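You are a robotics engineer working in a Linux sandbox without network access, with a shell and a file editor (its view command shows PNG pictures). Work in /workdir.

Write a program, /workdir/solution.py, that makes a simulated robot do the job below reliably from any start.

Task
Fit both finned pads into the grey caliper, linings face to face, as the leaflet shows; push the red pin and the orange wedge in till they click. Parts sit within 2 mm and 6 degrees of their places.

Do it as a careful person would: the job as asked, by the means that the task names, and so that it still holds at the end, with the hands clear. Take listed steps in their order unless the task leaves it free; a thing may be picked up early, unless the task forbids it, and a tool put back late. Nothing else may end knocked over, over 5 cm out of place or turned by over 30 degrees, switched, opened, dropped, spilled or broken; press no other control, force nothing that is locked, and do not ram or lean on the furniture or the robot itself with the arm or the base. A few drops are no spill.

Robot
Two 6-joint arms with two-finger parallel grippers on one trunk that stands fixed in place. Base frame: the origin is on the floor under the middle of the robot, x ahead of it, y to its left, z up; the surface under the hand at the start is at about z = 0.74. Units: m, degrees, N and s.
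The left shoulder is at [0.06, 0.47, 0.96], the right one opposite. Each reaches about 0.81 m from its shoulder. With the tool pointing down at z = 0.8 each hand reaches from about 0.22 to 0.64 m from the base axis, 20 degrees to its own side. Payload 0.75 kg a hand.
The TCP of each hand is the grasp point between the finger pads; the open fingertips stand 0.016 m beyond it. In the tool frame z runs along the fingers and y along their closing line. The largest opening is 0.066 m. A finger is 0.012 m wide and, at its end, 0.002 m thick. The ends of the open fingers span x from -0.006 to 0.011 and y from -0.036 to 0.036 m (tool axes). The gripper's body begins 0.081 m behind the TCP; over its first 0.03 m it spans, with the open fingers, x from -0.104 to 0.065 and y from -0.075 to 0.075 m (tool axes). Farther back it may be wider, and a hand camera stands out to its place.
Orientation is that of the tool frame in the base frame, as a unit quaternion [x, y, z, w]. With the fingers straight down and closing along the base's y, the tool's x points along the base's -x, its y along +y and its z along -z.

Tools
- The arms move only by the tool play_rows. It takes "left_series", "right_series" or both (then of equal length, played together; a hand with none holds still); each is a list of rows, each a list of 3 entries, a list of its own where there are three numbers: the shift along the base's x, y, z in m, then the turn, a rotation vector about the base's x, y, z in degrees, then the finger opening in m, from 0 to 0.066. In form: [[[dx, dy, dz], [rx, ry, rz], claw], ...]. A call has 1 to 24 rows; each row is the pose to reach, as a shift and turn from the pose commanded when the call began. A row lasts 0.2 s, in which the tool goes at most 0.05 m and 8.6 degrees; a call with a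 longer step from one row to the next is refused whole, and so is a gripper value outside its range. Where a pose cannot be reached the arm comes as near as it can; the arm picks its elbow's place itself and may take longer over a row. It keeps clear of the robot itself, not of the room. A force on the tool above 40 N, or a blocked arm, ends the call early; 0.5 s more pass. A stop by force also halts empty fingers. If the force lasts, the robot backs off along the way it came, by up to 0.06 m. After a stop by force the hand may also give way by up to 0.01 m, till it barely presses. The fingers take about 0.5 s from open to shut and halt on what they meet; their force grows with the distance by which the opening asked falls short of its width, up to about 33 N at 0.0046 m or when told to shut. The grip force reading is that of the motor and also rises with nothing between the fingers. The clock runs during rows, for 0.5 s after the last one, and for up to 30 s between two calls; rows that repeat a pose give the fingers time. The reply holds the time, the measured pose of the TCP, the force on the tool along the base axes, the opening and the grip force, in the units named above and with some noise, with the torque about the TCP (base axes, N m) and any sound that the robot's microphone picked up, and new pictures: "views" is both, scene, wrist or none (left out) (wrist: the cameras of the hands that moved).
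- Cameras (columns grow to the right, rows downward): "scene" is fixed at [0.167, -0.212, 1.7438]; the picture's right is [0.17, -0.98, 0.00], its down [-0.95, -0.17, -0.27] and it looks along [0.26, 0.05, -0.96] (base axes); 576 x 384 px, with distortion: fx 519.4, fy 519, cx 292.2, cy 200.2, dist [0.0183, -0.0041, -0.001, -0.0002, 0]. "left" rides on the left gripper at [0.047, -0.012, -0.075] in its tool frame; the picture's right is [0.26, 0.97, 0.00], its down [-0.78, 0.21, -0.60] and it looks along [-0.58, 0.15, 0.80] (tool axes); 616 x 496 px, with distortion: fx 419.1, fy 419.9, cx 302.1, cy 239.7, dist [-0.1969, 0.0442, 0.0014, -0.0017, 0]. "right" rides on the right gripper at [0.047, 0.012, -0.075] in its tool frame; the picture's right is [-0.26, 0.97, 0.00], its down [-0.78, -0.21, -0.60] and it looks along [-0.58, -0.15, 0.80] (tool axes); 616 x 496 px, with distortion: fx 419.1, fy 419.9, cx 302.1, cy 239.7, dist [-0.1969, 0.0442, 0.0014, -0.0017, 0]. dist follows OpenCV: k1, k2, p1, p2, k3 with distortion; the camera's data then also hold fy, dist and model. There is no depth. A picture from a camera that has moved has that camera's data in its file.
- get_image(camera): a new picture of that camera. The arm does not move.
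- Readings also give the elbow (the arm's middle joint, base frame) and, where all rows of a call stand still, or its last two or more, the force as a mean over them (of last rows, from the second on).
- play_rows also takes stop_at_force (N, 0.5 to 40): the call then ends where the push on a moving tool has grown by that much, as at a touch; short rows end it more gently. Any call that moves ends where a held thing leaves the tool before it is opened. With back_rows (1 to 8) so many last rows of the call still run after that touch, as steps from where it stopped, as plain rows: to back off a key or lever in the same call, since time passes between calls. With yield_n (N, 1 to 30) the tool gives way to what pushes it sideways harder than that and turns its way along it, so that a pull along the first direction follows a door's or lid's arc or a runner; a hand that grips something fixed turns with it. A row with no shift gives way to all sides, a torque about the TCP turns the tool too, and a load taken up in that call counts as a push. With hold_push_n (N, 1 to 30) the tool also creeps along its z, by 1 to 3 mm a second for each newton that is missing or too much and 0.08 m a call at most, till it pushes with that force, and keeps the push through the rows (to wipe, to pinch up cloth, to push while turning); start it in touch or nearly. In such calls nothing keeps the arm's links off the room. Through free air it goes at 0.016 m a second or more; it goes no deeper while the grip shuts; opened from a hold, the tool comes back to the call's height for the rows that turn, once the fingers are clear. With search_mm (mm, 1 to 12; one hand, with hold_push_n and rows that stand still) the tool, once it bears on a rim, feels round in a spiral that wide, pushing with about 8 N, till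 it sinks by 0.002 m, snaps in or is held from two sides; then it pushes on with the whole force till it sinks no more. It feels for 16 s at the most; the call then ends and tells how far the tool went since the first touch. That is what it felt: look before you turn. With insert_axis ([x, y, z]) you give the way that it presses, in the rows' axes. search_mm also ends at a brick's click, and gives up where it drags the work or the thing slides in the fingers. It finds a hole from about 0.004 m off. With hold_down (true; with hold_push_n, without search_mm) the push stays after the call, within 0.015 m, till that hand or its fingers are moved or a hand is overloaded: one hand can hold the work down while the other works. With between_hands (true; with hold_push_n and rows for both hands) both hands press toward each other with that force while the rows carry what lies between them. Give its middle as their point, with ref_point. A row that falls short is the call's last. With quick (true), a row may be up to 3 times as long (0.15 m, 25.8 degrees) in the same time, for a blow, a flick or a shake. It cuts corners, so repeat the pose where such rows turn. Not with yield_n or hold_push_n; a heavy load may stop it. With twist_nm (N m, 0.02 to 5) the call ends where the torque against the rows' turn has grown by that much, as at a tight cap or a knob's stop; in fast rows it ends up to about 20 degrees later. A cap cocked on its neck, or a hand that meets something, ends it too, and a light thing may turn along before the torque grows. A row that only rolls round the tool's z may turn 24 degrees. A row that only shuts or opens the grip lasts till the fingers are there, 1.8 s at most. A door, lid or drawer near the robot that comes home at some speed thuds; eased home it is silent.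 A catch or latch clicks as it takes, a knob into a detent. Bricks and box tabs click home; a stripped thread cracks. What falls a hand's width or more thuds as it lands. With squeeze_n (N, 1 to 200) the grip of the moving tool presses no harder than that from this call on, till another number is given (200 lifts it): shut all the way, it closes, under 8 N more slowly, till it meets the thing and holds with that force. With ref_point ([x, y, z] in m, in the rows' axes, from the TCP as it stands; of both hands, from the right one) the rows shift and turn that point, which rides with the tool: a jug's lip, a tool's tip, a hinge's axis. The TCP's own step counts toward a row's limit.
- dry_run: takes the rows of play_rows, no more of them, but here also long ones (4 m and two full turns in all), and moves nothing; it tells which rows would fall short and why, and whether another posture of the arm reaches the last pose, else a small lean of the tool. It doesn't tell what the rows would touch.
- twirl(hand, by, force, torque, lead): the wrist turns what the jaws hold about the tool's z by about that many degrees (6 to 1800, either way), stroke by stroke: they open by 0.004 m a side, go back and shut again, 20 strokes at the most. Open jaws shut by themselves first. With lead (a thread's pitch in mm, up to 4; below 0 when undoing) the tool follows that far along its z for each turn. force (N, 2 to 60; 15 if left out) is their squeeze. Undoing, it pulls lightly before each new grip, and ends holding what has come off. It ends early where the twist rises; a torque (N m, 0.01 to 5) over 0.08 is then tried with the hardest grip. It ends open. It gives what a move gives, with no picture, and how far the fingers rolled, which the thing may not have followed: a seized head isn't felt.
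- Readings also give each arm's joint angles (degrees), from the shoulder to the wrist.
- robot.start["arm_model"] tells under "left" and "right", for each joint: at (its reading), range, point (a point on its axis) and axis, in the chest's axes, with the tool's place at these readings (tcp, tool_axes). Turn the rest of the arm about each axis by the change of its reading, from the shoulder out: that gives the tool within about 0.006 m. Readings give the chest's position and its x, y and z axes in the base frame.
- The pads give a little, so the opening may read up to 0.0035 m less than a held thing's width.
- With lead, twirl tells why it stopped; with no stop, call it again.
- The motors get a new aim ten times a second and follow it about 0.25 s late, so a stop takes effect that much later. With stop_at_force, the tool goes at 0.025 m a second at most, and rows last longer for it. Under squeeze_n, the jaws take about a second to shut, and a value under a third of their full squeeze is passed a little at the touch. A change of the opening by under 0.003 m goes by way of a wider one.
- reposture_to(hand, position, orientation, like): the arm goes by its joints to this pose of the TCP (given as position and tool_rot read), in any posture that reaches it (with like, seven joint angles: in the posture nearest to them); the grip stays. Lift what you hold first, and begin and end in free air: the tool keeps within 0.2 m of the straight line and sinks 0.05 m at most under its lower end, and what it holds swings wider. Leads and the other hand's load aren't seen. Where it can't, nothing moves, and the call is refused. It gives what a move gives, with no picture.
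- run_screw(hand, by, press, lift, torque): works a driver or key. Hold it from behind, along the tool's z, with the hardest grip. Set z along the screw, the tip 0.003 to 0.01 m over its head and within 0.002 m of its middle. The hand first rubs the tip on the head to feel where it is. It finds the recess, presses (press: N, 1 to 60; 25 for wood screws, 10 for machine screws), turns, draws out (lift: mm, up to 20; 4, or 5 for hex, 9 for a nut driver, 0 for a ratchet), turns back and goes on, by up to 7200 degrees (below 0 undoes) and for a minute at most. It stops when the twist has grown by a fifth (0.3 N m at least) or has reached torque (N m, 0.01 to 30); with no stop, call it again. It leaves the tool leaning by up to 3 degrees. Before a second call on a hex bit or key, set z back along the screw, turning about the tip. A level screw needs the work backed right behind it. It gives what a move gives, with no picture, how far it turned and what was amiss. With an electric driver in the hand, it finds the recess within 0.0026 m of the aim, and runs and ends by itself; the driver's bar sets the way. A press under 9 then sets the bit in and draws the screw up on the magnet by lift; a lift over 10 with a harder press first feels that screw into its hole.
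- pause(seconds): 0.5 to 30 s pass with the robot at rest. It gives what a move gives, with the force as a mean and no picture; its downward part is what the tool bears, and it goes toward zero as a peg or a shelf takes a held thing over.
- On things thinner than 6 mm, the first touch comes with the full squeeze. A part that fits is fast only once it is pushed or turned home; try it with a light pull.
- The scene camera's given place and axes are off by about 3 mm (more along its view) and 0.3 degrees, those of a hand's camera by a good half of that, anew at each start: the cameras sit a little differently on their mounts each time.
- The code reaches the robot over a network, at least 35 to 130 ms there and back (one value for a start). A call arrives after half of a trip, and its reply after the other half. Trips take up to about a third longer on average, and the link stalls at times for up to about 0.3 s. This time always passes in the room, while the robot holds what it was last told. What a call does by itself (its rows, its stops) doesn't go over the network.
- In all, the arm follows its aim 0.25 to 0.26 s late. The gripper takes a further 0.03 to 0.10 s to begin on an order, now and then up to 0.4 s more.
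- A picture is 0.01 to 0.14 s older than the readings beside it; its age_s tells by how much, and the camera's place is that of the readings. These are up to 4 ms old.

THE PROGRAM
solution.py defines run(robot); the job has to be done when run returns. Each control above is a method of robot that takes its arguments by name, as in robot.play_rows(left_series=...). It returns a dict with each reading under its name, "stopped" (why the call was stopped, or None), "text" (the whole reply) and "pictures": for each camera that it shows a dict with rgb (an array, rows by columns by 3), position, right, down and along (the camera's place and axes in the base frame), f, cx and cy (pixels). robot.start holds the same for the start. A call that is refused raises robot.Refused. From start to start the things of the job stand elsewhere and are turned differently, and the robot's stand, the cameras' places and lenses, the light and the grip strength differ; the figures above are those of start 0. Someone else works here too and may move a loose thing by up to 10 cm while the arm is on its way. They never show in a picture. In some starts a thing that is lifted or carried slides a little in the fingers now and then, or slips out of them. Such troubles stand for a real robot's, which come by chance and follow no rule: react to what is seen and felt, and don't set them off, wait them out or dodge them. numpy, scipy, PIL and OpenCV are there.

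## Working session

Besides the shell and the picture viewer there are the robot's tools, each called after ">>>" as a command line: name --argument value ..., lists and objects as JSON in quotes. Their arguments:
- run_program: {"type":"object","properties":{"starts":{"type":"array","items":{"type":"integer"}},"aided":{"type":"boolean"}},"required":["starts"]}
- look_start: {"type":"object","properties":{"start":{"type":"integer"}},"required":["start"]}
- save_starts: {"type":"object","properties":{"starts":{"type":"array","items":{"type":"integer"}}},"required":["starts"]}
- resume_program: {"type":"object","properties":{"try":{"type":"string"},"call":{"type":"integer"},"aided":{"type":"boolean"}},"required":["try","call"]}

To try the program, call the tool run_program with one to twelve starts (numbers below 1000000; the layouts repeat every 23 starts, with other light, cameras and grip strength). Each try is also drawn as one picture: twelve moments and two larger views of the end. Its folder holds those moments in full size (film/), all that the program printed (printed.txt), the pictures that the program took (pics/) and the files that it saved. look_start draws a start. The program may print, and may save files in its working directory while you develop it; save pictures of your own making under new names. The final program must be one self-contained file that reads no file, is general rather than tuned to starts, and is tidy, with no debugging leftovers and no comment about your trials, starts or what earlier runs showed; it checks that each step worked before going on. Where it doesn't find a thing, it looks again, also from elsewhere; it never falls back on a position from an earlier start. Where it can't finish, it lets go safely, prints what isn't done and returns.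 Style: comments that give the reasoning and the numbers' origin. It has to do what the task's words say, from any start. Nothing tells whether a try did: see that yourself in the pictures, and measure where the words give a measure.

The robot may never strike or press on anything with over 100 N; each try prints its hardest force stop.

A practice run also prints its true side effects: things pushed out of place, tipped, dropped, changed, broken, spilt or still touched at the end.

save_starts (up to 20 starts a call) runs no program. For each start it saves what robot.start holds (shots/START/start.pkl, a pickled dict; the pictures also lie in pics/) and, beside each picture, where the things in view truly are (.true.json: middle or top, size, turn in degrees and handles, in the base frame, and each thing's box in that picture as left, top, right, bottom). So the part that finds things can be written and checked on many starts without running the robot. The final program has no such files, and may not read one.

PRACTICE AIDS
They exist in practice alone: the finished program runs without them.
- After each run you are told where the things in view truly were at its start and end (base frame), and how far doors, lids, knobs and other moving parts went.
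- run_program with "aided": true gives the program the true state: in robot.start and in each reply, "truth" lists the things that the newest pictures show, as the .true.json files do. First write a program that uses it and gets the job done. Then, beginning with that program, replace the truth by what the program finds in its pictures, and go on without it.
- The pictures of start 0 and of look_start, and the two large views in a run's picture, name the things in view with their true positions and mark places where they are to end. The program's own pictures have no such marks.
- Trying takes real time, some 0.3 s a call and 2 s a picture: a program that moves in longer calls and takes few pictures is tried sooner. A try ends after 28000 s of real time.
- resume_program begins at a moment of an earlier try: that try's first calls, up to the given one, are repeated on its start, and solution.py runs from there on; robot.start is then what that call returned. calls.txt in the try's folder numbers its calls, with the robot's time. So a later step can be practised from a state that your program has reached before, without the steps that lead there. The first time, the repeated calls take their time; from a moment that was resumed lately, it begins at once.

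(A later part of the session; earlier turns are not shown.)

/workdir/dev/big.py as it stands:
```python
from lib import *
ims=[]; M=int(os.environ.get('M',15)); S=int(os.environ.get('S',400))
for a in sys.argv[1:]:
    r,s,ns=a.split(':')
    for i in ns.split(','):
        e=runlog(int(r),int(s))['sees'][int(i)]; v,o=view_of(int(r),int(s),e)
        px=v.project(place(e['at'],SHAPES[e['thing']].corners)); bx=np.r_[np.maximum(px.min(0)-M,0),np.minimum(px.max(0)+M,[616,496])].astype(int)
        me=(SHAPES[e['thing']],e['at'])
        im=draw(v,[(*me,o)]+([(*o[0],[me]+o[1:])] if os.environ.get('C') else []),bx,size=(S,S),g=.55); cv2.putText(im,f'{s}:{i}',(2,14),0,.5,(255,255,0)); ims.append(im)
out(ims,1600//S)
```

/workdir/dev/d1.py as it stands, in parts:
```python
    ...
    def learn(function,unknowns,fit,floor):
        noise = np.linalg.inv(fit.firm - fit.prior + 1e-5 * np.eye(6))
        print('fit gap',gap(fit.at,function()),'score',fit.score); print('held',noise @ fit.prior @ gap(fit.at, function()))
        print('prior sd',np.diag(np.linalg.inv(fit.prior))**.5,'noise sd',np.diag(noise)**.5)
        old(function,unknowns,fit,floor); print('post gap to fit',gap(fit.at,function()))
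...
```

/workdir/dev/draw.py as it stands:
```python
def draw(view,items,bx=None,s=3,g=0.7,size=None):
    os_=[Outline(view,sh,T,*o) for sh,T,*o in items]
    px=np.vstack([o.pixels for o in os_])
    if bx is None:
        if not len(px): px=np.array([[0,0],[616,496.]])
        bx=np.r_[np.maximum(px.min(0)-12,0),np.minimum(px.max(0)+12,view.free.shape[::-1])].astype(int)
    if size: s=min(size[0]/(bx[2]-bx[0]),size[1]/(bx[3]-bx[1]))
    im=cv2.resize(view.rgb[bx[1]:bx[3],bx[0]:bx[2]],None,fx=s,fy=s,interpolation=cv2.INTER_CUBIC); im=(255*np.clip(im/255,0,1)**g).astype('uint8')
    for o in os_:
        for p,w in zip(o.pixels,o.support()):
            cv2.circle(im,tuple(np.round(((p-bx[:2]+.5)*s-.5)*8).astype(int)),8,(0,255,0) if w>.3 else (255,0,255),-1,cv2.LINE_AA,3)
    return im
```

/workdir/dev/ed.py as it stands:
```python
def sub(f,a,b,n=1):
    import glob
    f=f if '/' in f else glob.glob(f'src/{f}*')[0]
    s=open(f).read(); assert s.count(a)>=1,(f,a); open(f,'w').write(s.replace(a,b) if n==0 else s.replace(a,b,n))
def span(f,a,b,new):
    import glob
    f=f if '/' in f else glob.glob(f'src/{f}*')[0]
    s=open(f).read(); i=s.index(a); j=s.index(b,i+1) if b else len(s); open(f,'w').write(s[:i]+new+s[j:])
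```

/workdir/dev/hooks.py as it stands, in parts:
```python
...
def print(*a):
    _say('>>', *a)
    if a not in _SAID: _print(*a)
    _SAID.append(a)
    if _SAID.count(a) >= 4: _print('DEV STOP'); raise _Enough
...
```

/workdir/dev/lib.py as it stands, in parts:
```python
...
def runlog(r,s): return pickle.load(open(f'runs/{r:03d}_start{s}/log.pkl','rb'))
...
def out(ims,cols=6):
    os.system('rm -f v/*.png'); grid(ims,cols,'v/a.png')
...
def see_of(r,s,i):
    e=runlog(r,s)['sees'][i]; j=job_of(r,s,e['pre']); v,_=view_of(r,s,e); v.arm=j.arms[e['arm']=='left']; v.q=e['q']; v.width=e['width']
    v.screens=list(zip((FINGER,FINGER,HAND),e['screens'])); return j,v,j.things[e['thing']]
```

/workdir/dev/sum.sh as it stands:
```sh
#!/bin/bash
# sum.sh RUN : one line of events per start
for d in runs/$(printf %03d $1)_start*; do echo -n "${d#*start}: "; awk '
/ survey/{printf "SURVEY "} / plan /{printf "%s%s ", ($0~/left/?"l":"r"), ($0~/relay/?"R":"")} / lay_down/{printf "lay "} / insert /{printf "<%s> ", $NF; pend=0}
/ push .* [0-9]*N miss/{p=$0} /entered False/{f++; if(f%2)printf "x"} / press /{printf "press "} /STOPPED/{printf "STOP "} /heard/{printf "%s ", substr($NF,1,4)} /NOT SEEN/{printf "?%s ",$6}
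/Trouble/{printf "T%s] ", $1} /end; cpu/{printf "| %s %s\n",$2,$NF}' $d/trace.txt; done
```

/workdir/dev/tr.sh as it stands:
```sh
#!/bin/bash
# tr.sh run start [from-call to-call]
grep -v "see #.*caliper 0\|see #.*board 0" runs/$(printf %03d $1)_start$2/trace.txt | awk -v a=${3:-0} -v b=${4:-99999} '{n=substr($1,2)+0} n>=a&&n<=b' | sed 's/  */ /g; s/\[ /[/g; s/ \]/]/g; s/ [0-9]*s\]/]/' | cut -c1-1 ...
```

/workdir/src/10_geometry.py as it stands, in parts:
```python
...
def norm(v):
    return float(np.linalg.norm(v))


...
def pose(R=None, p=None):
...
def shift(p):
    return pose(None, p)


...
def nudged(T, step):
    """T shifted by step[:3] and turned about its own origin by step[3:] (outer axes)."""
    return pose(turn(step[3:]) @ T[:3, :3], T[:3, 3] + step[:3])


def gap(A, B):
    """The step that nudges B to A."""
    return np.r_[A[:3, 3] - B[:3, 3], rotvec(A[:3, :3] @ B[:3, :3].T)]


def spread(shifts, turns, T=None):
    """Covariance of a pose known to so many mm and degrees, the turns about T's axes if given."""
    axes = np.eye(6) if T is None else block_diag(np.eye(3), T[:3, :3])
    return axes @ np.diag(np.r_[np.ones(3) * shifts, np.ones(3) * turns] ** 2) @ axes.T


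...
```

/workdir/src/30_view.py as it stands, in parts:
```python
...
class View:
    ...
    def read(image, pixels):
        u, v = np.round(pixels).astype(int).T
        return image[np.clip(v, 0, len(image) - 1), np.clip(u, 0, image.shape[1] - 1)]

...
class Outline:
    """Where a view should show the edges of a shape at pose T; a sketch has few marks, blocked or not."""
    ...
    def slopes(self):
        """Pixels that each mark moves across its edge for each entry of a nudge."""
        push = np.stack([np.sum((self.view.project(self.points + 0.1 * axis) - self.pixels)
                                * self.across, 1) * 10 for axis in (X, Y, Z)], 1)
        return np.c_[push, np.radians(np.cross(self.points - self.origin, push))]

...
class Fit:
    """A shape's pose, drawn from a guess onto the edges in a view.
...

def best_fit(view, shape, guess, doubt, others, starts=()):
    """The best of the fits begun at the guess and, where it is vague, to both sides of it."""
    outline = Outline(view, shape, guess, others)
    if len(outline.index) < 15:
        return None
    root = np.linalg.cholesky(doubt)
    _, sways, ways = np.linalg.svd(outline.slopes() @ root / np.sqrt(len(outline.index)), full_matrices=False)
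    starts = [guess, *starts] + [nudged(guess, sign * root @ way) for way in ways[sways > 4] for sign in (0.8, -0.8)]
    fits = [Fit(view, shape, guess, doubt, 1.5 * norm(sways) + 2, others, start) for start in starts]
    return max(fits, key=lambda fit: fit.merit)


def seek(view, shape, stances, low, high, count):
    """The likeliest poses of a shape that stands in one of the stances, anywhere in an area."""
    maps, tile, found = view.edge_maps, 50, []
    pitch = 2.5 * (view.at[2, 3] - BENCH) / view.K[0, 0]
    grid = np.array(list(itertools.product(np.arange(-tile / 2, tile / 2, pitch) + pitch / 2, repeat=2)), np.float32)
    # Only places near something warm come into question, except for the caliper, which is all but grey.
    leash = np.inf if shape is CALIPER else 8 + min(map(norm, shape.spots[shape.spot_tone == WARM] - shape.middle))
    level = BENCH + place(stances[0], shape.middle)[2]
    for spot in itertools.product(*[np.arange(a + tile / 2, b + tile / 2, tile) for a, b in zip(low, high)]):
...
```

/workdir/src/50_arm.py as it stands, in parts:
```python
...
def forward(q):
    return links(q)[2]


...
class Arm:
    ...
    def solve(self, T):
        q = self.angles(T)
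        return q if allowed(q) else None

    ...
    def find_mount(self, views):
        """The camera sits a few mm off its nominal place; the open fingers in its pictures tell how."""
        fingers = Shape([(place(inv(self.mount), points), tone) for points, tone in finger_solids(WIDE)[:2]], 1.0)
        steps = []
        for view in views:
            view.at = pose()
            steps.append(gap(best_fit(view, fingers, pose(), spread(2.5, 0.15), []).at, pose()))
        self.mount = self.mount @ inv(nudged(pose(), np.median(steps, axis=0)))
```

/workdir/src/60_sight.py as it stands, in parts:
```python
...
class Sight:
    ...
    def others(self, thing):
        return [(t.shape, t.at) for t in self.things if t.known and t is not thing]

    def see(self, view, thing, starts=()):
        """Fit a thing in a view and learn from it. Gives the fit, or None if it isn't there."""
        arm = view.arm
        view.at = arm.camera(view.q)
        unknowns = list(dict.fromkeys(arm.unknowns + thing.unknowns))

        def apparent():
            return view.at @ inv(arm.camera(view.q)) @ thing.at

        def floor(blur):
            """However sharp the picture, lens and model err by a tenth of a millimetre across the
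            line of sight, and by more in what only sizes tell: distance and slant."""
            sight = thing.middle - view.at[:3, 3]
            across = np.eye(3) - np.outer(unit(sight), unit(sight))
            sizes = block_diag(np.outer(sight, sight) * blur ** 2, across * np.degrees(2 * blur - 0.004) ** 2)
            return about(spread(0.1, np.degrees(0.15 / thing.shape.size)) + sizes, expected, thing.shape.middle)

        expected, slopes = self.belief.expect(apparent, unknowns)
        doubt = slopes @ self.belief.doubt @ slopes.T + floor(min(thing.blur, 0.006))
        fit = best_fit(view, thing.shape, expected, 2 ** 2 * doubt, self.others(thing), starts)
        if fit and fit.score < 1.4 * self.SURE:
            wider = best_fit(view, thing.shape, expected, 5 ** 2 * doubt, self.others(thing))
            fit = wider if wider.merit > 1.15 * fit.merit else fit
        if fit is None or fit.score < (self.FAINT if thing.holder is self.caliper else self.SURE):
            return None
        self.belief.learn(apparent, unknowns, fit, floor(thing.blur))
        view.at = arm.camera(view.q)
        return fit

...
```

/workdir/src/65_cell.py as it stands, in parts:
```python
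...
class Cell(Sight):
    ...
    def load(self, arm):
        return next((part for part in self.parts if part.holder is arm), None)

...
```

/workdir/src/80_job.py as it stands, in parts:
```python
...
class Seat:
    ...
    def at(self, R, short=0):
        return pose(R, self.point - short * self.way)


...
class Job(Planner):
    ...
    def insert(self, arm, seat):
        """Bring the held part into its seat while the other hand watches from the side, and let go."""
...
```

```bash
cd /workdir && mkdir -p keep && cp -r src keep/src023; bash dev/tr.sh 23 41 205 295 | grep -v "push .* 0N"
```

```text
[206] entered True nose [0. -0. 0.] tail [0. -0. 0.]
[206] measure pin pin
[212] see #114 r pin 0.49 n67 [-0.1 0. -0.2 -0.1 -0. 0.]
[212] see #115 r pin 0.21 n53 [0.1 -0. -0. 0.1 0. 0.1]
[212] entered True nose [-0.1 -0. -0.2] tail [0.1 -0. -0.2]
[212] inspect wedge
[216] >> Trouble: the wedge is not to be found.
[216] survey
[238] see #124 r wedge 0.33 n153 [0.2 -0.9 -0.5 2.4 -0.4 -0.2]
[238] inspect wedge
[242] see #127 r wedge 0.51 n110 [0.3 -0. 0.4 -0.9 -0. 0.]
[242] see #128 r wedge 0.51 n105 [0.2 0.1 -0.5 0.6 0.1 0.1]
[242] plan wedge [402. -288. 780.] right w28 lean 42 skew -0 0s
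[242] take wedge right 
[245] see #130 r wedge 0.39 n160 [-0.1 0.3 -0.2 0.3 0.4 -0.2]
[247] see #132 r wedge 0.37 n140 [-0.1 -0.1 -0.1 0.2 -0.3 0.]
[250] insert right wedge
[251] see #134 r wedge 0.40 n112 [-0.4 0.7 0.3 1.8 1.7 -0.6]
[254] see #136 r wedge 0.44 n116 [-1. 11. -9.4 14.6 -0.4 -0.3]
[256] view from l [-144. 84. 77.] q [-67. 35. 70. 34. 44. -40.]
[256] see #137 l wedge NOT SEEN 
[256] >> Trouble: the wedge is not to be seen in the fingers.
[256] entered False nose [-4.7 18. 46.2] tail [-5.1 4.1 44.4]
[257] lay_down right
[258] see #139 r wedge 0.42 n99 [0. 0. -0.7 0.2 0.1 0.1]
[258] >> Trouble: there is nowhere to lay the wedge down.
[259] lay_down right
[260] see #141 r wedge 0.43 n118 [-0. 1. -3.1 -0.2 -0.5 -0.2]
[260] >> Trouble: there is nowhere to lay the wedge down.
[262] inspect wedge
[268] >> Trouble: the wedge is not to be found.
[268] measure wedge wedge
[273] see #146 r wedge 0.47 n152 [-0.1 0.2 -0.4 0.3 -0.3 0.3]
[273] see #147 r wedge 0.48 n164 [0.2 0. -0.1 0.3 -0.3 0.6]
[273] entered True nose [0.4 0.5 1.5] tail [-0.2 -0.1 1.5]
[273] press wedge wedge
[285] !! ['heard: snap']
[285] push [-1.5 0. -3.5] 3N miss [0.8 -0.5 2.3] F [2.4, 2.0, 11.2] w 0.0 q2 90
[287] entered True nose [0.4 0.5 1.5] tail [-0.2 -0.1 1.5]
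[287] measure wedge wedge
[292] see #150 r wedge 0.48 n146 [-0. 0.1 -0.1 -0.3 -0.5 1.1]
[292] see #151 r wedge 0.46 n160 [-0.1 0. 0. 0.2 0.4 0.5]
[292] entered True nose [-0.1 0.1 -0.1] tail [-0.2 0.2 -0.1]
[295] >> Both pads, the pin and the wedge are fitted.
[295] end; cpu 215s
```

```bash
cd /workdir && bash dev/tr.sh 23 39 404 440 | grep -v "push .* 0N"
```

```text
[406] see #205 r pin 0.58 n61 [0.2 -0. 0.3 -0.2 0. 0.1]
[406] see #206 r pin 0.26 n52 [-0. 0. 0. -0. -0. -0.1]
[406] entered True nose [0.1 -0. 0.2] tail [0.1 -0. 0.4]
[406] inspect wedge
[410] see #211 r wedge 0.43 n111 [0.9 -0.2 0.7 0.5 0. 1.4]
[410] see #212 r wedge 0.49 n196 [-0.3 -0.1 -1.1 -0. -0.2 -0.6]
[410] plan wedge [493. -267. 780.] right w28 lean 42 skew 0 0s
[410] take wedge right 
[413] see #214 r wedge 0.40 n155 [0.1 -0. -0.2 1.1 0.8 0.6]
[415] see #216 r wedge 0.37 n144 [0.2 0.3 -0.3 0.3 0.1 0.2]
[418] insert right wedge
[419] see #218 r wedge 0.40 n111 [0.4 1.7 0.4 1.4 -1.5 -0.1]
[421] see #220 r wedge 0.43 n113 [-1.2 9.3 -8.8 11.9 -0.6 0.2]
[423] view from l [-142. 86. 73.] q [-56. 36. 70. 14. 32. -42.]
[423] see #222 l wedge NOT SEEN 
[423] >> Trouble: the wedge is not to be seen in the fingers.
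[423] entered False nose [1.7 17.8 49.] tail [0.8 5.9 47.7]
[424] lay_down right
[425] see #224 r wedge 0.43 n108 [-0.2 0.8 -3.1 -0. -0.1 0.]
[425] >> Trouble: there is nowhere to lay the wedge down.
[426] lay_down right
[427] see #226 r wedge 0.41 n108 [-0. 0.5 -1.7 -0.1 0.1 0.]
[427] >> Trouble: there is nowhere to lay the wedge down.
[428] !! ['heard: thud']
[429] inspect wedge
[435] >> Trouble: the wedge is not to be found.
[435] measure wedge wedge
[440] see #231 r wedge 0.44 n147 [-0.1 0. -0.6 -0.3 -0.5 0.4]
[440] see #232 r wedge 0.46 n163 [0.5 0. -0.2 0.4 -0.2 0.8]
[440] entered True nose [0.7 0.2 1.2] tail [-0. 0. 1.2]
[440] press wedge wedge
```

```bash
cd /workdir && M=60 S=400 python3 dev/big.py 23:41:130,132,134,136,137 23:39:218,220,222
```

```text
(no output)
```

View /workdir/v/a.png

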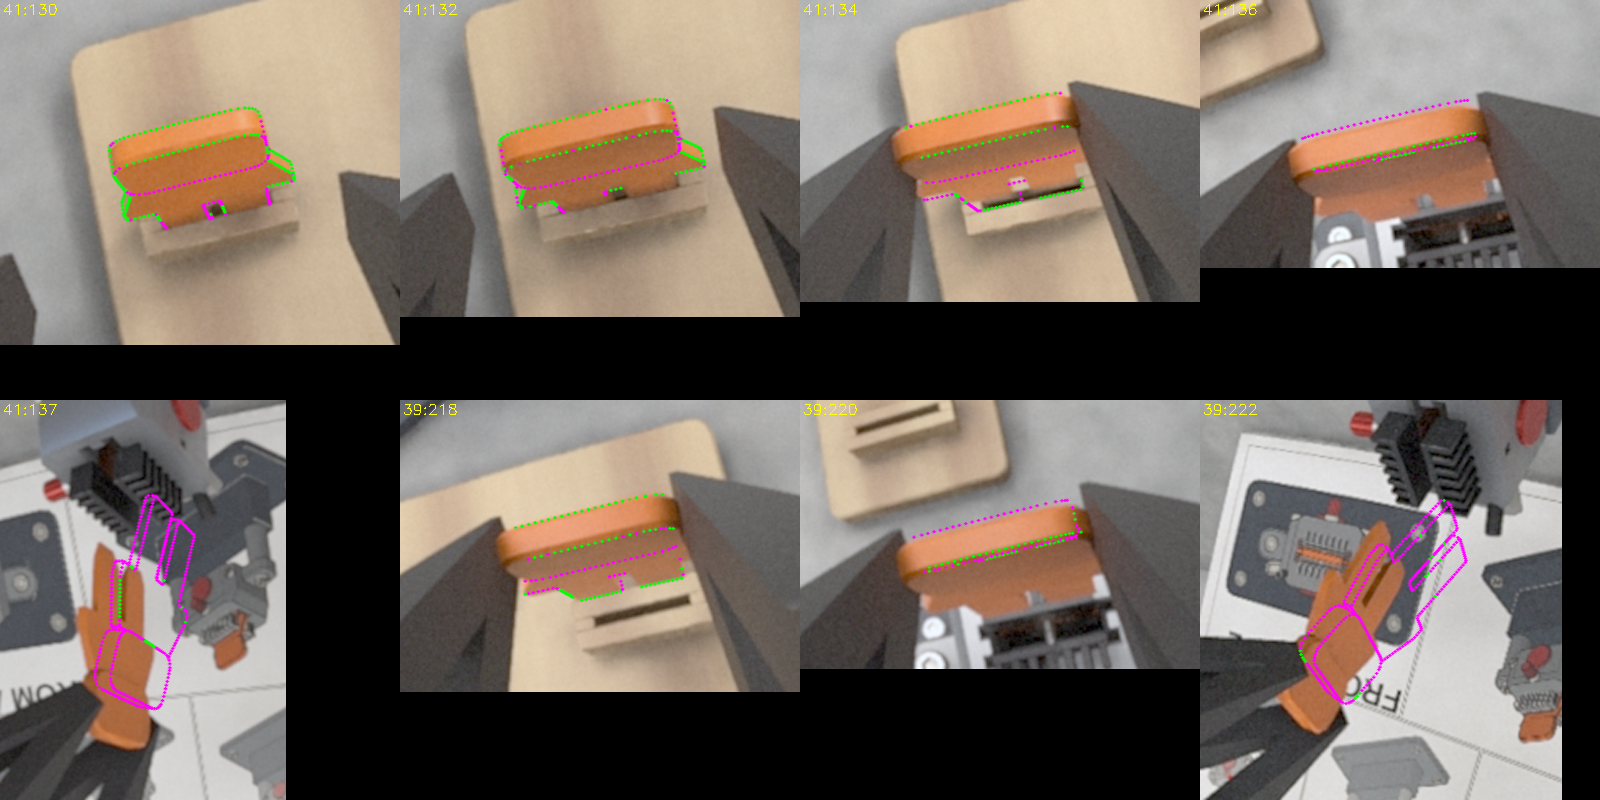

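```bash
cd /workdir && bash dev/tr.sh 23 39 40 98 | grep -v "push .* 0N"; bash dev/tr.sh 23 39 118 268 | grep -v "push .* [2-4]\.[0-9]\] 0N\|see #.* 0\.[3-9]. n[0-9]* \[\(-\?[01]\.[0-9]\? \?\)*\]\|inspect"
```

```text
[41] see #22 r pad 0.52 n305 [-1. -0.1 -0.4 1.2 -1.7 0.2]
[41] see #23 r pad 0.39 n337 [0.4 -0.2 1.2 -0.8 1.4 -0.1]
[41] plan first pad [389. -60. 743.] left w28 lean 61 skew 11 6s
[41] take pad left 
[44] see #25 l pad 0.40 n346 [-0.6 0.1 -0. 0.2 0.5 -0.]
[46] see #27 l pad 0.42 n337 [0.2 0. 0.1 0.1 0. -0.1]
[50] insert left first pad
[51] see #30 l pad 0.56 n280 [0.2 -1.5 1. -2.4 2.6 -2.]
[54] see #32 l pad 0.60 n282 [-0.1 -0. -0.2 -0.1 -0. 0.3]
[56] view from r [-146. -86. 75.] q [49. 10. 116. -59. 29. 27.]
[56] see #34 r pad 0.46 n358 [0.1 0. 0.1 0.6 -0.1 0.1]
[58] see #36 l pad 0.57 n280 [-0. -0. -0.1 -0.3 0.1 -0.1]
[59] see #38 r pad 0.45 n357 [0.1 -0.1 -0.1 0.3 -0. 0.1]
[63] see #40 r pad 0.39 n335 [0.1 0. -0.6 2.8 -0.2 1.1]
[63] entered False nose [1. 0.2 24.] tail [0.6 -1.4 24.]
[66] entered False nose [1.6 -1.4 42.1] tail [0.7 -2.4 42.1]
[67] see #42 r pad 0.48 n355 [0.2 0.7 0.3 1. -0.6 1.6]
[69] see #44 l pad 0.57 n276 [-0.1 -0.2 -0. -0.9 -0. -0.3]
[70] see #46 r pad 0.45 n358 [-0.1 0.2 -0.1 0.4 -0.1 0.1]
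[73] >> Trouble: the left arm does not reach [502. -113. 881.].
[73] entered False nose [0.7 0.6 28.5] tail [0.7 0.5 28.5]
[73] >> Trouble: the left arm does not reach [503. -113. 884.].
[73] >> Trouble: the left arm does not reach [503. -113. 884.].
[75] entered False nose [0.7 0.6 28.5] tail [0.7 0.5 28.5]
[75] inspect pad
[81] inspect pad
[86] see #50 r pad 0.52 n306 [-1.5 -0.1 -0.4 1.5 -1.6 0.]
[86] see #51 r pad 0.35 n345 [0.7 -0. 1.3 -1.2 1.1 0.1]
[86] plan first pad [567. -251. 743.] right w40 lean 76 skew 0 relay 4s
[86] take pad right 
[88] see #53 r pad 0.53 n344 [0. -0. -0. 0.2 -0.1 -0.2]
[90] see #54 r pad 0.49 n313 [0. -0. 0.2 0.2 0.3 -0.1]
[93] lay_down right 
[94] see #56 r pad 0.49 n260 [0. -0.1 0.3 -0.5 0.1 0.1]
[96] >> Trouble: the right arm met a resistance.
[97] >> Trouble: the right hand does not hold the pad.
[97] measure pad first pad
[123] see #67 r wedge 0.42 n187 [-0.1 -0.9 -0.1 2.4 -0.9 -0.6]
[128] see #69 r pad 0.59 n312 [-0.7 -0.6 0.1 -0.4 -2.2 -0.4]
[128] plan second pad [593. -218. 744.] right w28 lean 106 skew 0 relay 3s
[128] take pad right 
[136] lay_down right 
[142] push [0.4 0.3 -4.6] 0N miss [0.4 0.9 1.3] F [-7.5, -13.0, 7.3] w 26.9 q2 80
[144] entered True nose [0.6 0.1 0.] tail [0.4 0. 0.]
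[149] see #74 r pad NOT SEEN 
[149] plan second pad [299. 1. 744.] left w28 lean 68 skew -6 0s
[149] take pad left 
[158] insert left second pad
[164] view from r [-145. -83. 74.] q [52. 14. 112. -60. 31. 30.]
[173] push [0.3 -0.4 -7.9] 0N miss [1.2 -0.9 5.2] F [-6.2, 8.9, 5.5] w 27.0 q2 47
[174] entered False nose [1.7 -1.4 25.5] tail [1.3 -0.7 25.5]
[177] push [1.4 -1.2 3.5] 3N miss [-0.4 -0.4 0.5] F [-14.7, 12.8, 1.8] w 27.0 q2 48
[178] push [0.4 0.4 3.5] 1N miss [0. -0.1 6.7] F [5.5, -5.4, -8.8] w 27.0 q2 48
[179] entered False nose [2.1 -2. 42.1] tail [0.9 -0.7 42.]
[185] push [-0.4 -0.1 -8.3] 0N miss [0.8 -1. 5.8] F [1.5, 1.4, 4.4] w 27.0 q2 47
[186] entered False nose [1.2 -1.5 25.5] tail [0.9 -0.9 25.5]
[190] entered False nose [0.8 -3.1 39.4] tail [0.1 -1.9 39.4]
[196] push [-0.7 0.1 -9.3] 0N miss [-0.5 -0.7 5.1] F [-17.7, 15.3, 5.6] w 26.9 q2 46
[197] entered False nose [-0.5 -0.9 25.] tail [-0.7 -0.3 25.]
[201] entered False nose [0.4 -0.5 39.8] tail [-0.2 0.4 39.8]
[213] push [0.5 -0.7 -8.3] 0N miss [1.4 -1.4 4.5] F [-17.3, 17.2, 8.4] w 26.9 q2 45
[214] entered False nose [1.4 -0.8 24.3] tail [1.3 -1.5 24.3]
[216] push [0.5 -0.4 3.5] 3N miss [0.7 -2. 9.2] F [-0.4, -0.9, -7.6] w 26.9 q2 44
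[217] entered False nose [2.5 -3.4 39.8] tail [2. -3.7 39.8]
[226] push [-0.8 -0.3 -8.1] 0N miss [1. -1.1 5.2] F [-16.7, 15.0, 6.2] w 26.9 q2 44
[227] entered False nose [1.1 -0.9 25.3] tail [1. -0.8 25.3]
[231] push [1.1 -0.5 2.8] 3N miss [1.5 -1.4 10.8] F [0.9, 1.5, -7.4] w 26.9 q2 44
[232] entered False nose [2.8 -2.8 47.5] tail [2.5 -2.2 47.5]
[233] see #122 r pad 0.45 n269 [0.4 1. -1.2 3.1 -0.6 2.8]
[233] >> Trouble: the left arm does not reach [503. -98. 883.].
[233] entered False nose [3.6 -0.7 46.4] tail [2.9 -2.3 46.4]
[234] lay_down left
[245] push [-1. 0.3 -5.9] 0N miss [0.2 0.4 0.2] F [0.3, 1.4, 7.4] w 26.9 q2 48
[247] entered True nose [0.5 0.1 0.1] tail [0.4 0. 0.1]
[253] plan second pad [381. -81. 744.] left w28 lean 76 skew -6 0s
[253] take pad left 
[266] >> Trouble: the left arm met a resistance.
[267] >> Trouble: the left hand does not hold the pad.
[267] entered True nose [0.5 0.1 0.] tail [0.4 0. 0.]
[267] measure pad second pad
```

```bash
cd /workdir && cat > dev/mv.py <<'E'
from lib import *
r,s,a,b=map(int,sys.argv[1:5]); L=runlog(r,s)
f=lambda v,n=1:' '.join('%.*f'%(n,x) for x in v)
for m in L['moves']:
    if a<=m['n']<=b:
        d=L['log'][m['n']][2]
        print(m['n'],m['arm'][0],'rows',m['rows'],'| goal',f(m['goal'],0),'| asked',f(m['goal']-m['q0'],2),'| miss',f(m['q']-m['goal'],2),'| mm',f(gap(forward(m['q']),forward(m['goal']))[:3]))
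for n in range(a,b+1):
    d=L['log'][n][2]
    if d['stopped']: print(n,d['stopped'],[l[:200] for l in d['text'].split('\n') if 'stop' in l or 'force' in l or 'position' in l or 'width' in l])
E
python3 dev/mv.py 23 39 59 73; python3 dev/mv.py 23 39 94 96;  python3 dev/mv.py 23 39 262 266; python3 -c "
import pickle; d=pickle.load(open('shots/0/start.pkl','rb')); print([j['range'] for j in d['arm_model']['left']['joints']] if 'joints' in d['arm_model']['left'] else d['arm_model']['left'])"
```

```text
60 l rows 3 | goal -44 64 37 -58 43 -103 | asked -0.02 0.21 0.24 -0.10 -0.66 0.23 | miss 0.01 -0.09 0.77 -0.29 -0.02 0.48 | mm -1.4 1.1 -4.0
61 l rows 3 | goal -44 64 37 -58 43 -103 | asked -0.01 0.09 -0.77 0.29 0.02 -0.48 | miss 0.00 0.37 -0.80 0.61 0.35 -0.72 | mm 0.4 -0.3 -0.3
62 l rows 5 | goal -44 65 37 -59 43 -102 | asked -0.00 0.42 0.96 -1.58 -0.86 1.98 | miss 0.05 -0.32 0.16 -0.73 -0.14 0.61 | mm 0.6 -0.6 4.4
64 l rows 3 | goal -44 64 37 -59 43 -102 | asked 0.00 -0.31 -0.06 0.39 0.19 -0.50 | miss 0.02 -0.38 0.11 -0.30 0.14 0.48 | mm -0.3 -0.3 4.4
65 l rows 3 | goal -44 63 37 -58 43 -103 | asked -0.02 -0.29 -0.32 1.18 0.32 -1.63 | miss 0.00 -0.51 0.40 -0.69 -0.34 0.83 | mm 0.5 -0.5 5.2
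68 l rows 3 | goal -43 66 36 -65 46 -97 | asked 1.16 2.72 -1.92 -5.73 3.09 4.48 | miss 0.05 -0.35 0.67 -0.67 -0.15 0.81 | mm -0.1 0.5 1.0
71 l rows 3 | goal -43 66 35 -64 46 -98 | asked -0.16 0.65 -0.79 1.45 -0.13 -1.53 | miss 0.02 -0.36 0.76 -1.33 -0.26 1.35 | mm -0.5 -0.3 2.0
72 l rows 3 | goal -43 66 35 -64 46 -98 | asked -0.02 0.36 -0.76 1.33 0.26 -1.35 | miss -0.09 -0.31 0.71 -0.74 -0.37 0.73 | mm -1.0 -0.6 0.5
73 l rows 3 | goal -43 66 35 -64 46 -98 | asked 0.09 0.31 -0.71 0.74 0.37 -0.73 | miss 0.09 0.26 -0.53 0.44 0.32 -0.36 | mm 0.7 0.6 -0.6
96 r rows 3 | goal 63 47 71 2 63 -108 | asked 40.98 -5.23 10.08 -0.77 -4.48 -180.23 | miss -41.05 -1.48 -20.90 0.73 21.57 180.62 | mm 280.8 -252.7 118.7
95 stopped in row 7 (right hand): the held thing left the tool; the commanded pose is now the measured one ['left_position: [0.2963, 0.3429, 1.033]', 'left_wrist_force: [2.3, -1.7, 3.2]', 'left_width: 0.0358', 'left_finger_force: 0.0', 'right_position: [0.5718, -0.2504, 0.9055]', 'right_wrist_force: [4.8, 1.3, 5.5]', 'right_width: 0.0', 'right_finger_force: 25.8', 'chest position: [0.0, 0.0, 0.9602]', 'stopped in row 7 (right hand): the held thing left the tool; the commanded pose is now the measured one']
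262 l rows 3 | goal -63 59 53 11 53 -48 | asked -0.02 0.36 -0.83 -0.70 0.11 0.09 | miss -0.00 0.08 -0.20 -0.43 0.18 0.12 | mm -1.0 -0.6 -0.1
263 l rows 3 | goal -63 59 53 11 53 -48 | asked 0.00 -0.08 0.20 0.43 -0.18 -0.12 | miss 0.00 -0.23 0.51 0.20 -0.32 -0.55 | mm 0.0 0.9 -0.1
266 l rows 8 | goal -63 56 54 11 56 -48 | asked 0.00 -2.83 -0.02 -0.46 2.79 0.74 | miss -0.02 0.53 -1.85 0.16 1.07 0.28 | mm 2.5 -3.4 4.3
265 stopped in row 11 (left hand): the held thing left the tool; the commanded pose is now the measured one ['left_position: [0.3708, -0.0652, 0.7889]', 'left_wrist_force: [4.8, -8.7, -0.2]', 'left_width: 0.0', 'left_finger_force: 25.6', 'right_position: [0.2969, -0.34, 1.0304]', 'right_wrist_force: [-1.6, 0.4, -1.2]', 'right_width: 0.0658', 'right_finger_force: 0.1', 'chest position: [0.0, 0.0, 0.9602]', 'stopped in row 11 (left hand): the held thing left the tool; the commanded pose is now the measured one']
{'at': [63.77, 42.27, 0.0, 25.7, 0.0, 112.87, 63.63], 'range': [[-175.0, 175.0], [-104.0, 70.0], [0.0, 0.0], [2.0, 178.0], [-175.0, 175.0], [-105.0, 126.0], [-175.0, 175.0]], 'point': [[0.06, 0.47, -0.0481], [0.06, 0.47, 0.0], [0.06, 0.47, 0.0], [0.1687, 0.2495, 0.182], [0.2506, 0.0832, 0.257], [0.2916, 0.0, 0.2945], [0.2909, 0.0014, 0.1898]], 'axis': [[0.0, 0.0, -1.0], [0.897, 0.442, 0.0], [0.0, 0.0, 0.0], [0.897, 0.442, 0.0], [-0.4098, 0.8315, -0.3751], [0.897, 0.442, 0.0], [0.0065, -0.0132, 0.9999]], 'slides': [False, False, False, False, False, False, False], 'tcp': [0.2904, 0.0027, 0.0948], 'tool_axes': [[-1.0, 0.0015, 0.0057], [0.0016, 0.9999, 0.0132], [-0.0057, 0.0132, -0.9999]]}
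```

```bash
cd /workdir && bash dev/tr.sh 23 39 253 266; python3 - <<'E'
import sys; sys.path.insert(0,'dev')
from lib import *
L=runlog(23,39)
for n in [*range(90,97),*range(261,267)]:
    nm,k,d=L['log'][n]; a='right' if n<100 else 'left'; print(n,round(d['t'],1),len(k.get(a+'_series',[])),np.round(np.array(d[a+'_position'])*1000,1),d[a+'_width'],d[a+'_finger_force'],d[a+'_wrist_force'])
E
M=50 python3 dev/big.py 23:39:54,56,133,135
```

```text
[253] see #127 r pad 0.59 n312 [-0.9 -0.2 0.2 -0.2 1.3 0.1]
[253] see #128 r pad 0.50 n371 [0.1 0.1 0.5 0.2 -1.1 -0.1]
[253] plan second pad [381. -81. 744.] left w28 lean 76 skew -6 0s
[253] take pad left 
[256] see #130 l pad 0.56 n387 [-0.1 0.1 0. 0.2 -0. -0.1]
[259] see #132 l pad 0.56 n375 [0. 0.2 -0. 0.1 -0. 0.]
[266] >> Trouble: the left arm met a resistance.
90 244.6 1 [ 565.3 -251.6  769.7] 0.0499 0.0 [-5.0, -2.7, -1.4]
91 246.5 6 [ 565.1 -252.4  756.8] 0.0499 0.1 [-18.9, -7.5, 4.6]
92 247.7 3 [ 565.9 -251.9  756.8] 0.0386 32.8 [11.9, 5.2, -3.4]
93 250.5 11 [ 566.3 -252.4  784.1] 0.0386 32.4 [2.2, 1.0, -8.1]
94 251.2 1 [ 566.3 -252.1  784.3] 0.0386 33.0 [-4.1, -1.7, -2.1]
95 256.3 21 [ 571.8 -250.4  905.5] 0.0 25.8 [4.8, 1.3, 5.5]
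96 257.1 0 [ 571.  -250.3  904.1] 0.0 25.0 [-15.5, -5.7, -5.4]
261 626.6 6 [370.3 -61.5 758.2] 0.0387 0.1 [12.4, -23.9, -7.9]
262 628.4 6 [368.7 -65.4 758.6] 0.0387 0.4 [-9.8, 20.9, 4.4]
263 630.2 6 [369.7 -63.9 758.6] 0.0387 0.1 [11.9, -24.9, -6.6]
264 631.4 3 [370.  -63.4 759.7] 0.0269 33.0 [-1.8, 3.9, 0.4]
265 634.7 11 [370.8 -65.2 788.9] 0.0 25.6 [4.8, -8.7, -0.2]
266 635.5 0 [372.3 -66.8 792. ] 0.0 26.2 [-3.9, 5.5, 0.9]
```

View /workdir/v/a.png

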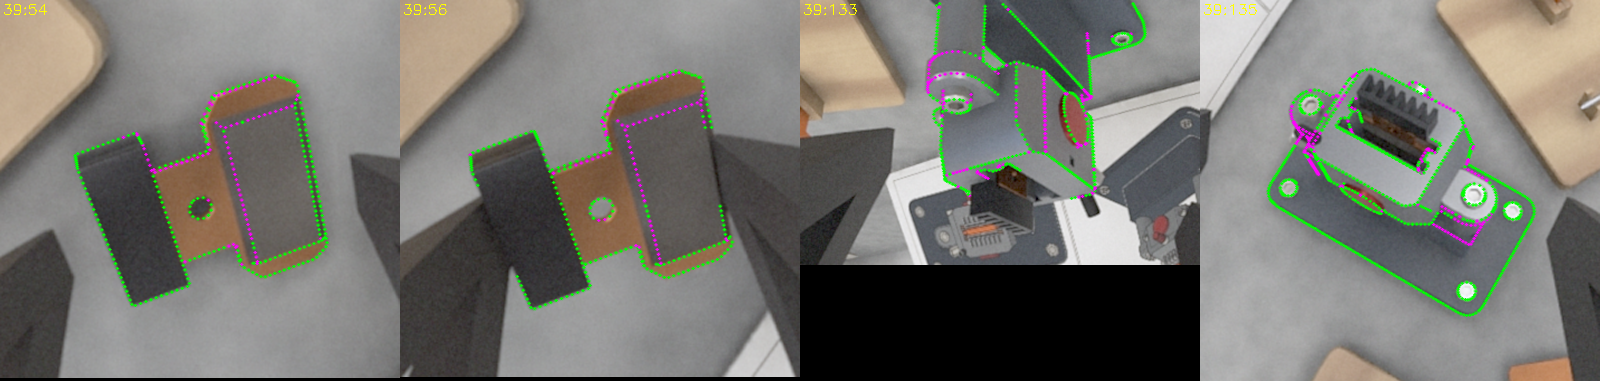

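```bash
cd /workdir && cat > /tmp/e.py <<'E'
exec(open('dev/ed.py').read())
span('30','def best_fit(','def seek(','''def fits_near(view, shape, guess, doubt, others, starts=()):
    """Fits begun at the guess and, where it is vague, to both sides of it."""
    outline = Outline(view, shape, guess, others)
    if len(outline.index) < 15:
        return []
    root = np.linalg.cholesky(doubt)
    _, sways, ways = np.linalg.svd(outline.slopes() @ root / np.sqrt(len(outline.index)), full_matrices=False)
    starts = [guess, *starts] + [nudged(guess, sign * root @ way) for way in ways[sways > 4] for sign in (0.8, -0.8)]
    fits = [Fit(view, shape, guess, doubt, 1.5 * norm(sways) + 2, others, start) for start in starts]
    # Clutter within a long reach can drag a fit away from a guess that was right.
    return fits + [Fit(view, shape, guess, doubt, reach, others) for reach in (3, 6) if norm(sways) > reach]


''')
sub('50','''steps.append(gap(best_fit(view, fingers, pose(), spread(2.5, 0.15), []).at, pose()))''','''fits = fits_near(view, fingers, pose(), spread(2.5, 0.15), [])
            steps.append(gap(max(fits, key=lambda fit: fit.merit).at, pose()))''')
span('60','''        fit = best_fit(view''','''        self.belief.learn(''','''        least, fits = self.FAINT if thing.holder is self.caliper else self.SURE, []

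        def worth(fit):
            step = gap(fit.at, expected)
            return fit.merit / (1 + step @ np.linalg.solve(doubt, step) / 12 ** 2) * (fit.score >= least)

        for width in (2, 5):
            if all(fit.score < 1.4 * self.SURE for fit in fits):
                fits += fits_near(view, thing.shape, expected, width ** 2 * doubt, self.others(thing), starts)
        fit = max(fits, key=worth, default=None)
        if fit is None or fit.score < least:
            return None
''')
E
python3 /tmp/e.py; cat > dev/resee.py <<'E'
# repeats logged sees with the present code; lists those that now end elsewhere
from lib import *
def one(a):
    r,s=a; o=[]; L=runlog(r,s); t0=time.time()
    for i,e in enumerate(L['sees']):
        if e['thing']<4: continue
        j,v,t=see_of(r,s,i); M=shift(t.shape.middle); T0=t.at; f=j.see(v,t)
        g=gap(t.at@M,e['at']@M); sc=f.score if f else 0
        if norm(g[:3])>.7 or norm(g[3:])>2 or abs(sc-e['score'])>.06: o.append(f"{s}:{i} {t.name} {'held' if e['held'] else ''} {e['score']:.2f}->{sc:.2f} old {gap(e['at']@M,T0@M).round(1)} new {gap(t.at@M,T0@M).round(1)}")
    return '\n'.join(o)
if __name__=='__main__':
    import multiprocessing as mp
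    for r in mp.Pool(2).imap(one,[(int(a),int(d.split('start')[1])) for a in sys.argv[1:] for d in glob.glob(f'runs/{int(a):03d}_*')]):
        if r: print(r)
E
time python3 dev/resee.py 23; cat > dev/d3.py <<'E'
from lib import *
L=runlog(23,41); ims=[]
for n in range(213,217):
    for k,p in (L['log'][n][2].get('pictures') or {}).items(): ims.append(cv2.imdecode(p['rgb'],1))
out(ims,2)
E
python3 dev/d3.py; grep "^\[21[2-6]" runs/023_start41/trace.txt | grep board;  grep "wedge" runs/023_start41/trace.txt | head -3
```

```text
41:77 pad held 0.39->0.43 old [ 1.2 -2.   2.  -3.5  0.2  2.6] new [ 0.8 -0.2 -0.2 -5.4  4.1  1.5]
41:134 wedge held 0.40->0.45 old [-0.4  0.7  0.3  1.8  1.7 -0.6] new [ 0.3  0.1  0.3  0.6  0.4 -0.3]
41:136 wedge held 0.44->0.41 old [-1.  11.  -9.4 14.6 -0.4 -0.3] new [-0.5  0.3  0.6  1.2  0.2  0.1]
41:141 wedge held 0.43->0.38 old [-0.   1.  -3.1 -0.2 -0.5 -0.2] new [-0.1  0.3 -0.9  0.   0.1  0. ]
45:86 pin held 0.48->0.49 old [ 0.4  0.2  0.6 -0.6 -0.  -1.4] new [-0.4  0.8  1.4  1.9  0.   0.7]
25:134 wedge held 0.59->0.54 old [-0.4  0.3 -1.2  4.2 -2.2  0.5] new [ 0.6 -0.3  0.4 -1.9  0.3 -0.2]
39:220 wedge held 0.43->0.37 old [-1.2  9.3 -8.8 11.9 -0.6  0.2] new [ 0.1  0.1  0.2 -0.3 -0.5 -0. ]
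23:89 pin held 0.52->0.57 old [-0.3  0.3  1.6  3.7 -1.2  0.7] new [ 0.2 -0.   0.1  0.   0.  -0.3]
[214 506s]   see #116 r pin board 0.60 n211 [-0.2  0.1 -0.   0.   0.   0.1]
[216 511s]   see #117 r pin board 0.48 n195 [-0.5 -0.  -0.1 -0.  -0.   0.1]
[28 65s]   see #11 l wedge 0.49 n254 [-0.1 -0.2  0.3 -4.2 -1.4  0.1]
[212 500s] inspect wedge
[216 511s] >> Trouble: the wedge is not to be found.
real	1m17.617s
user	2m19.142s
sys	0m0.726s
```

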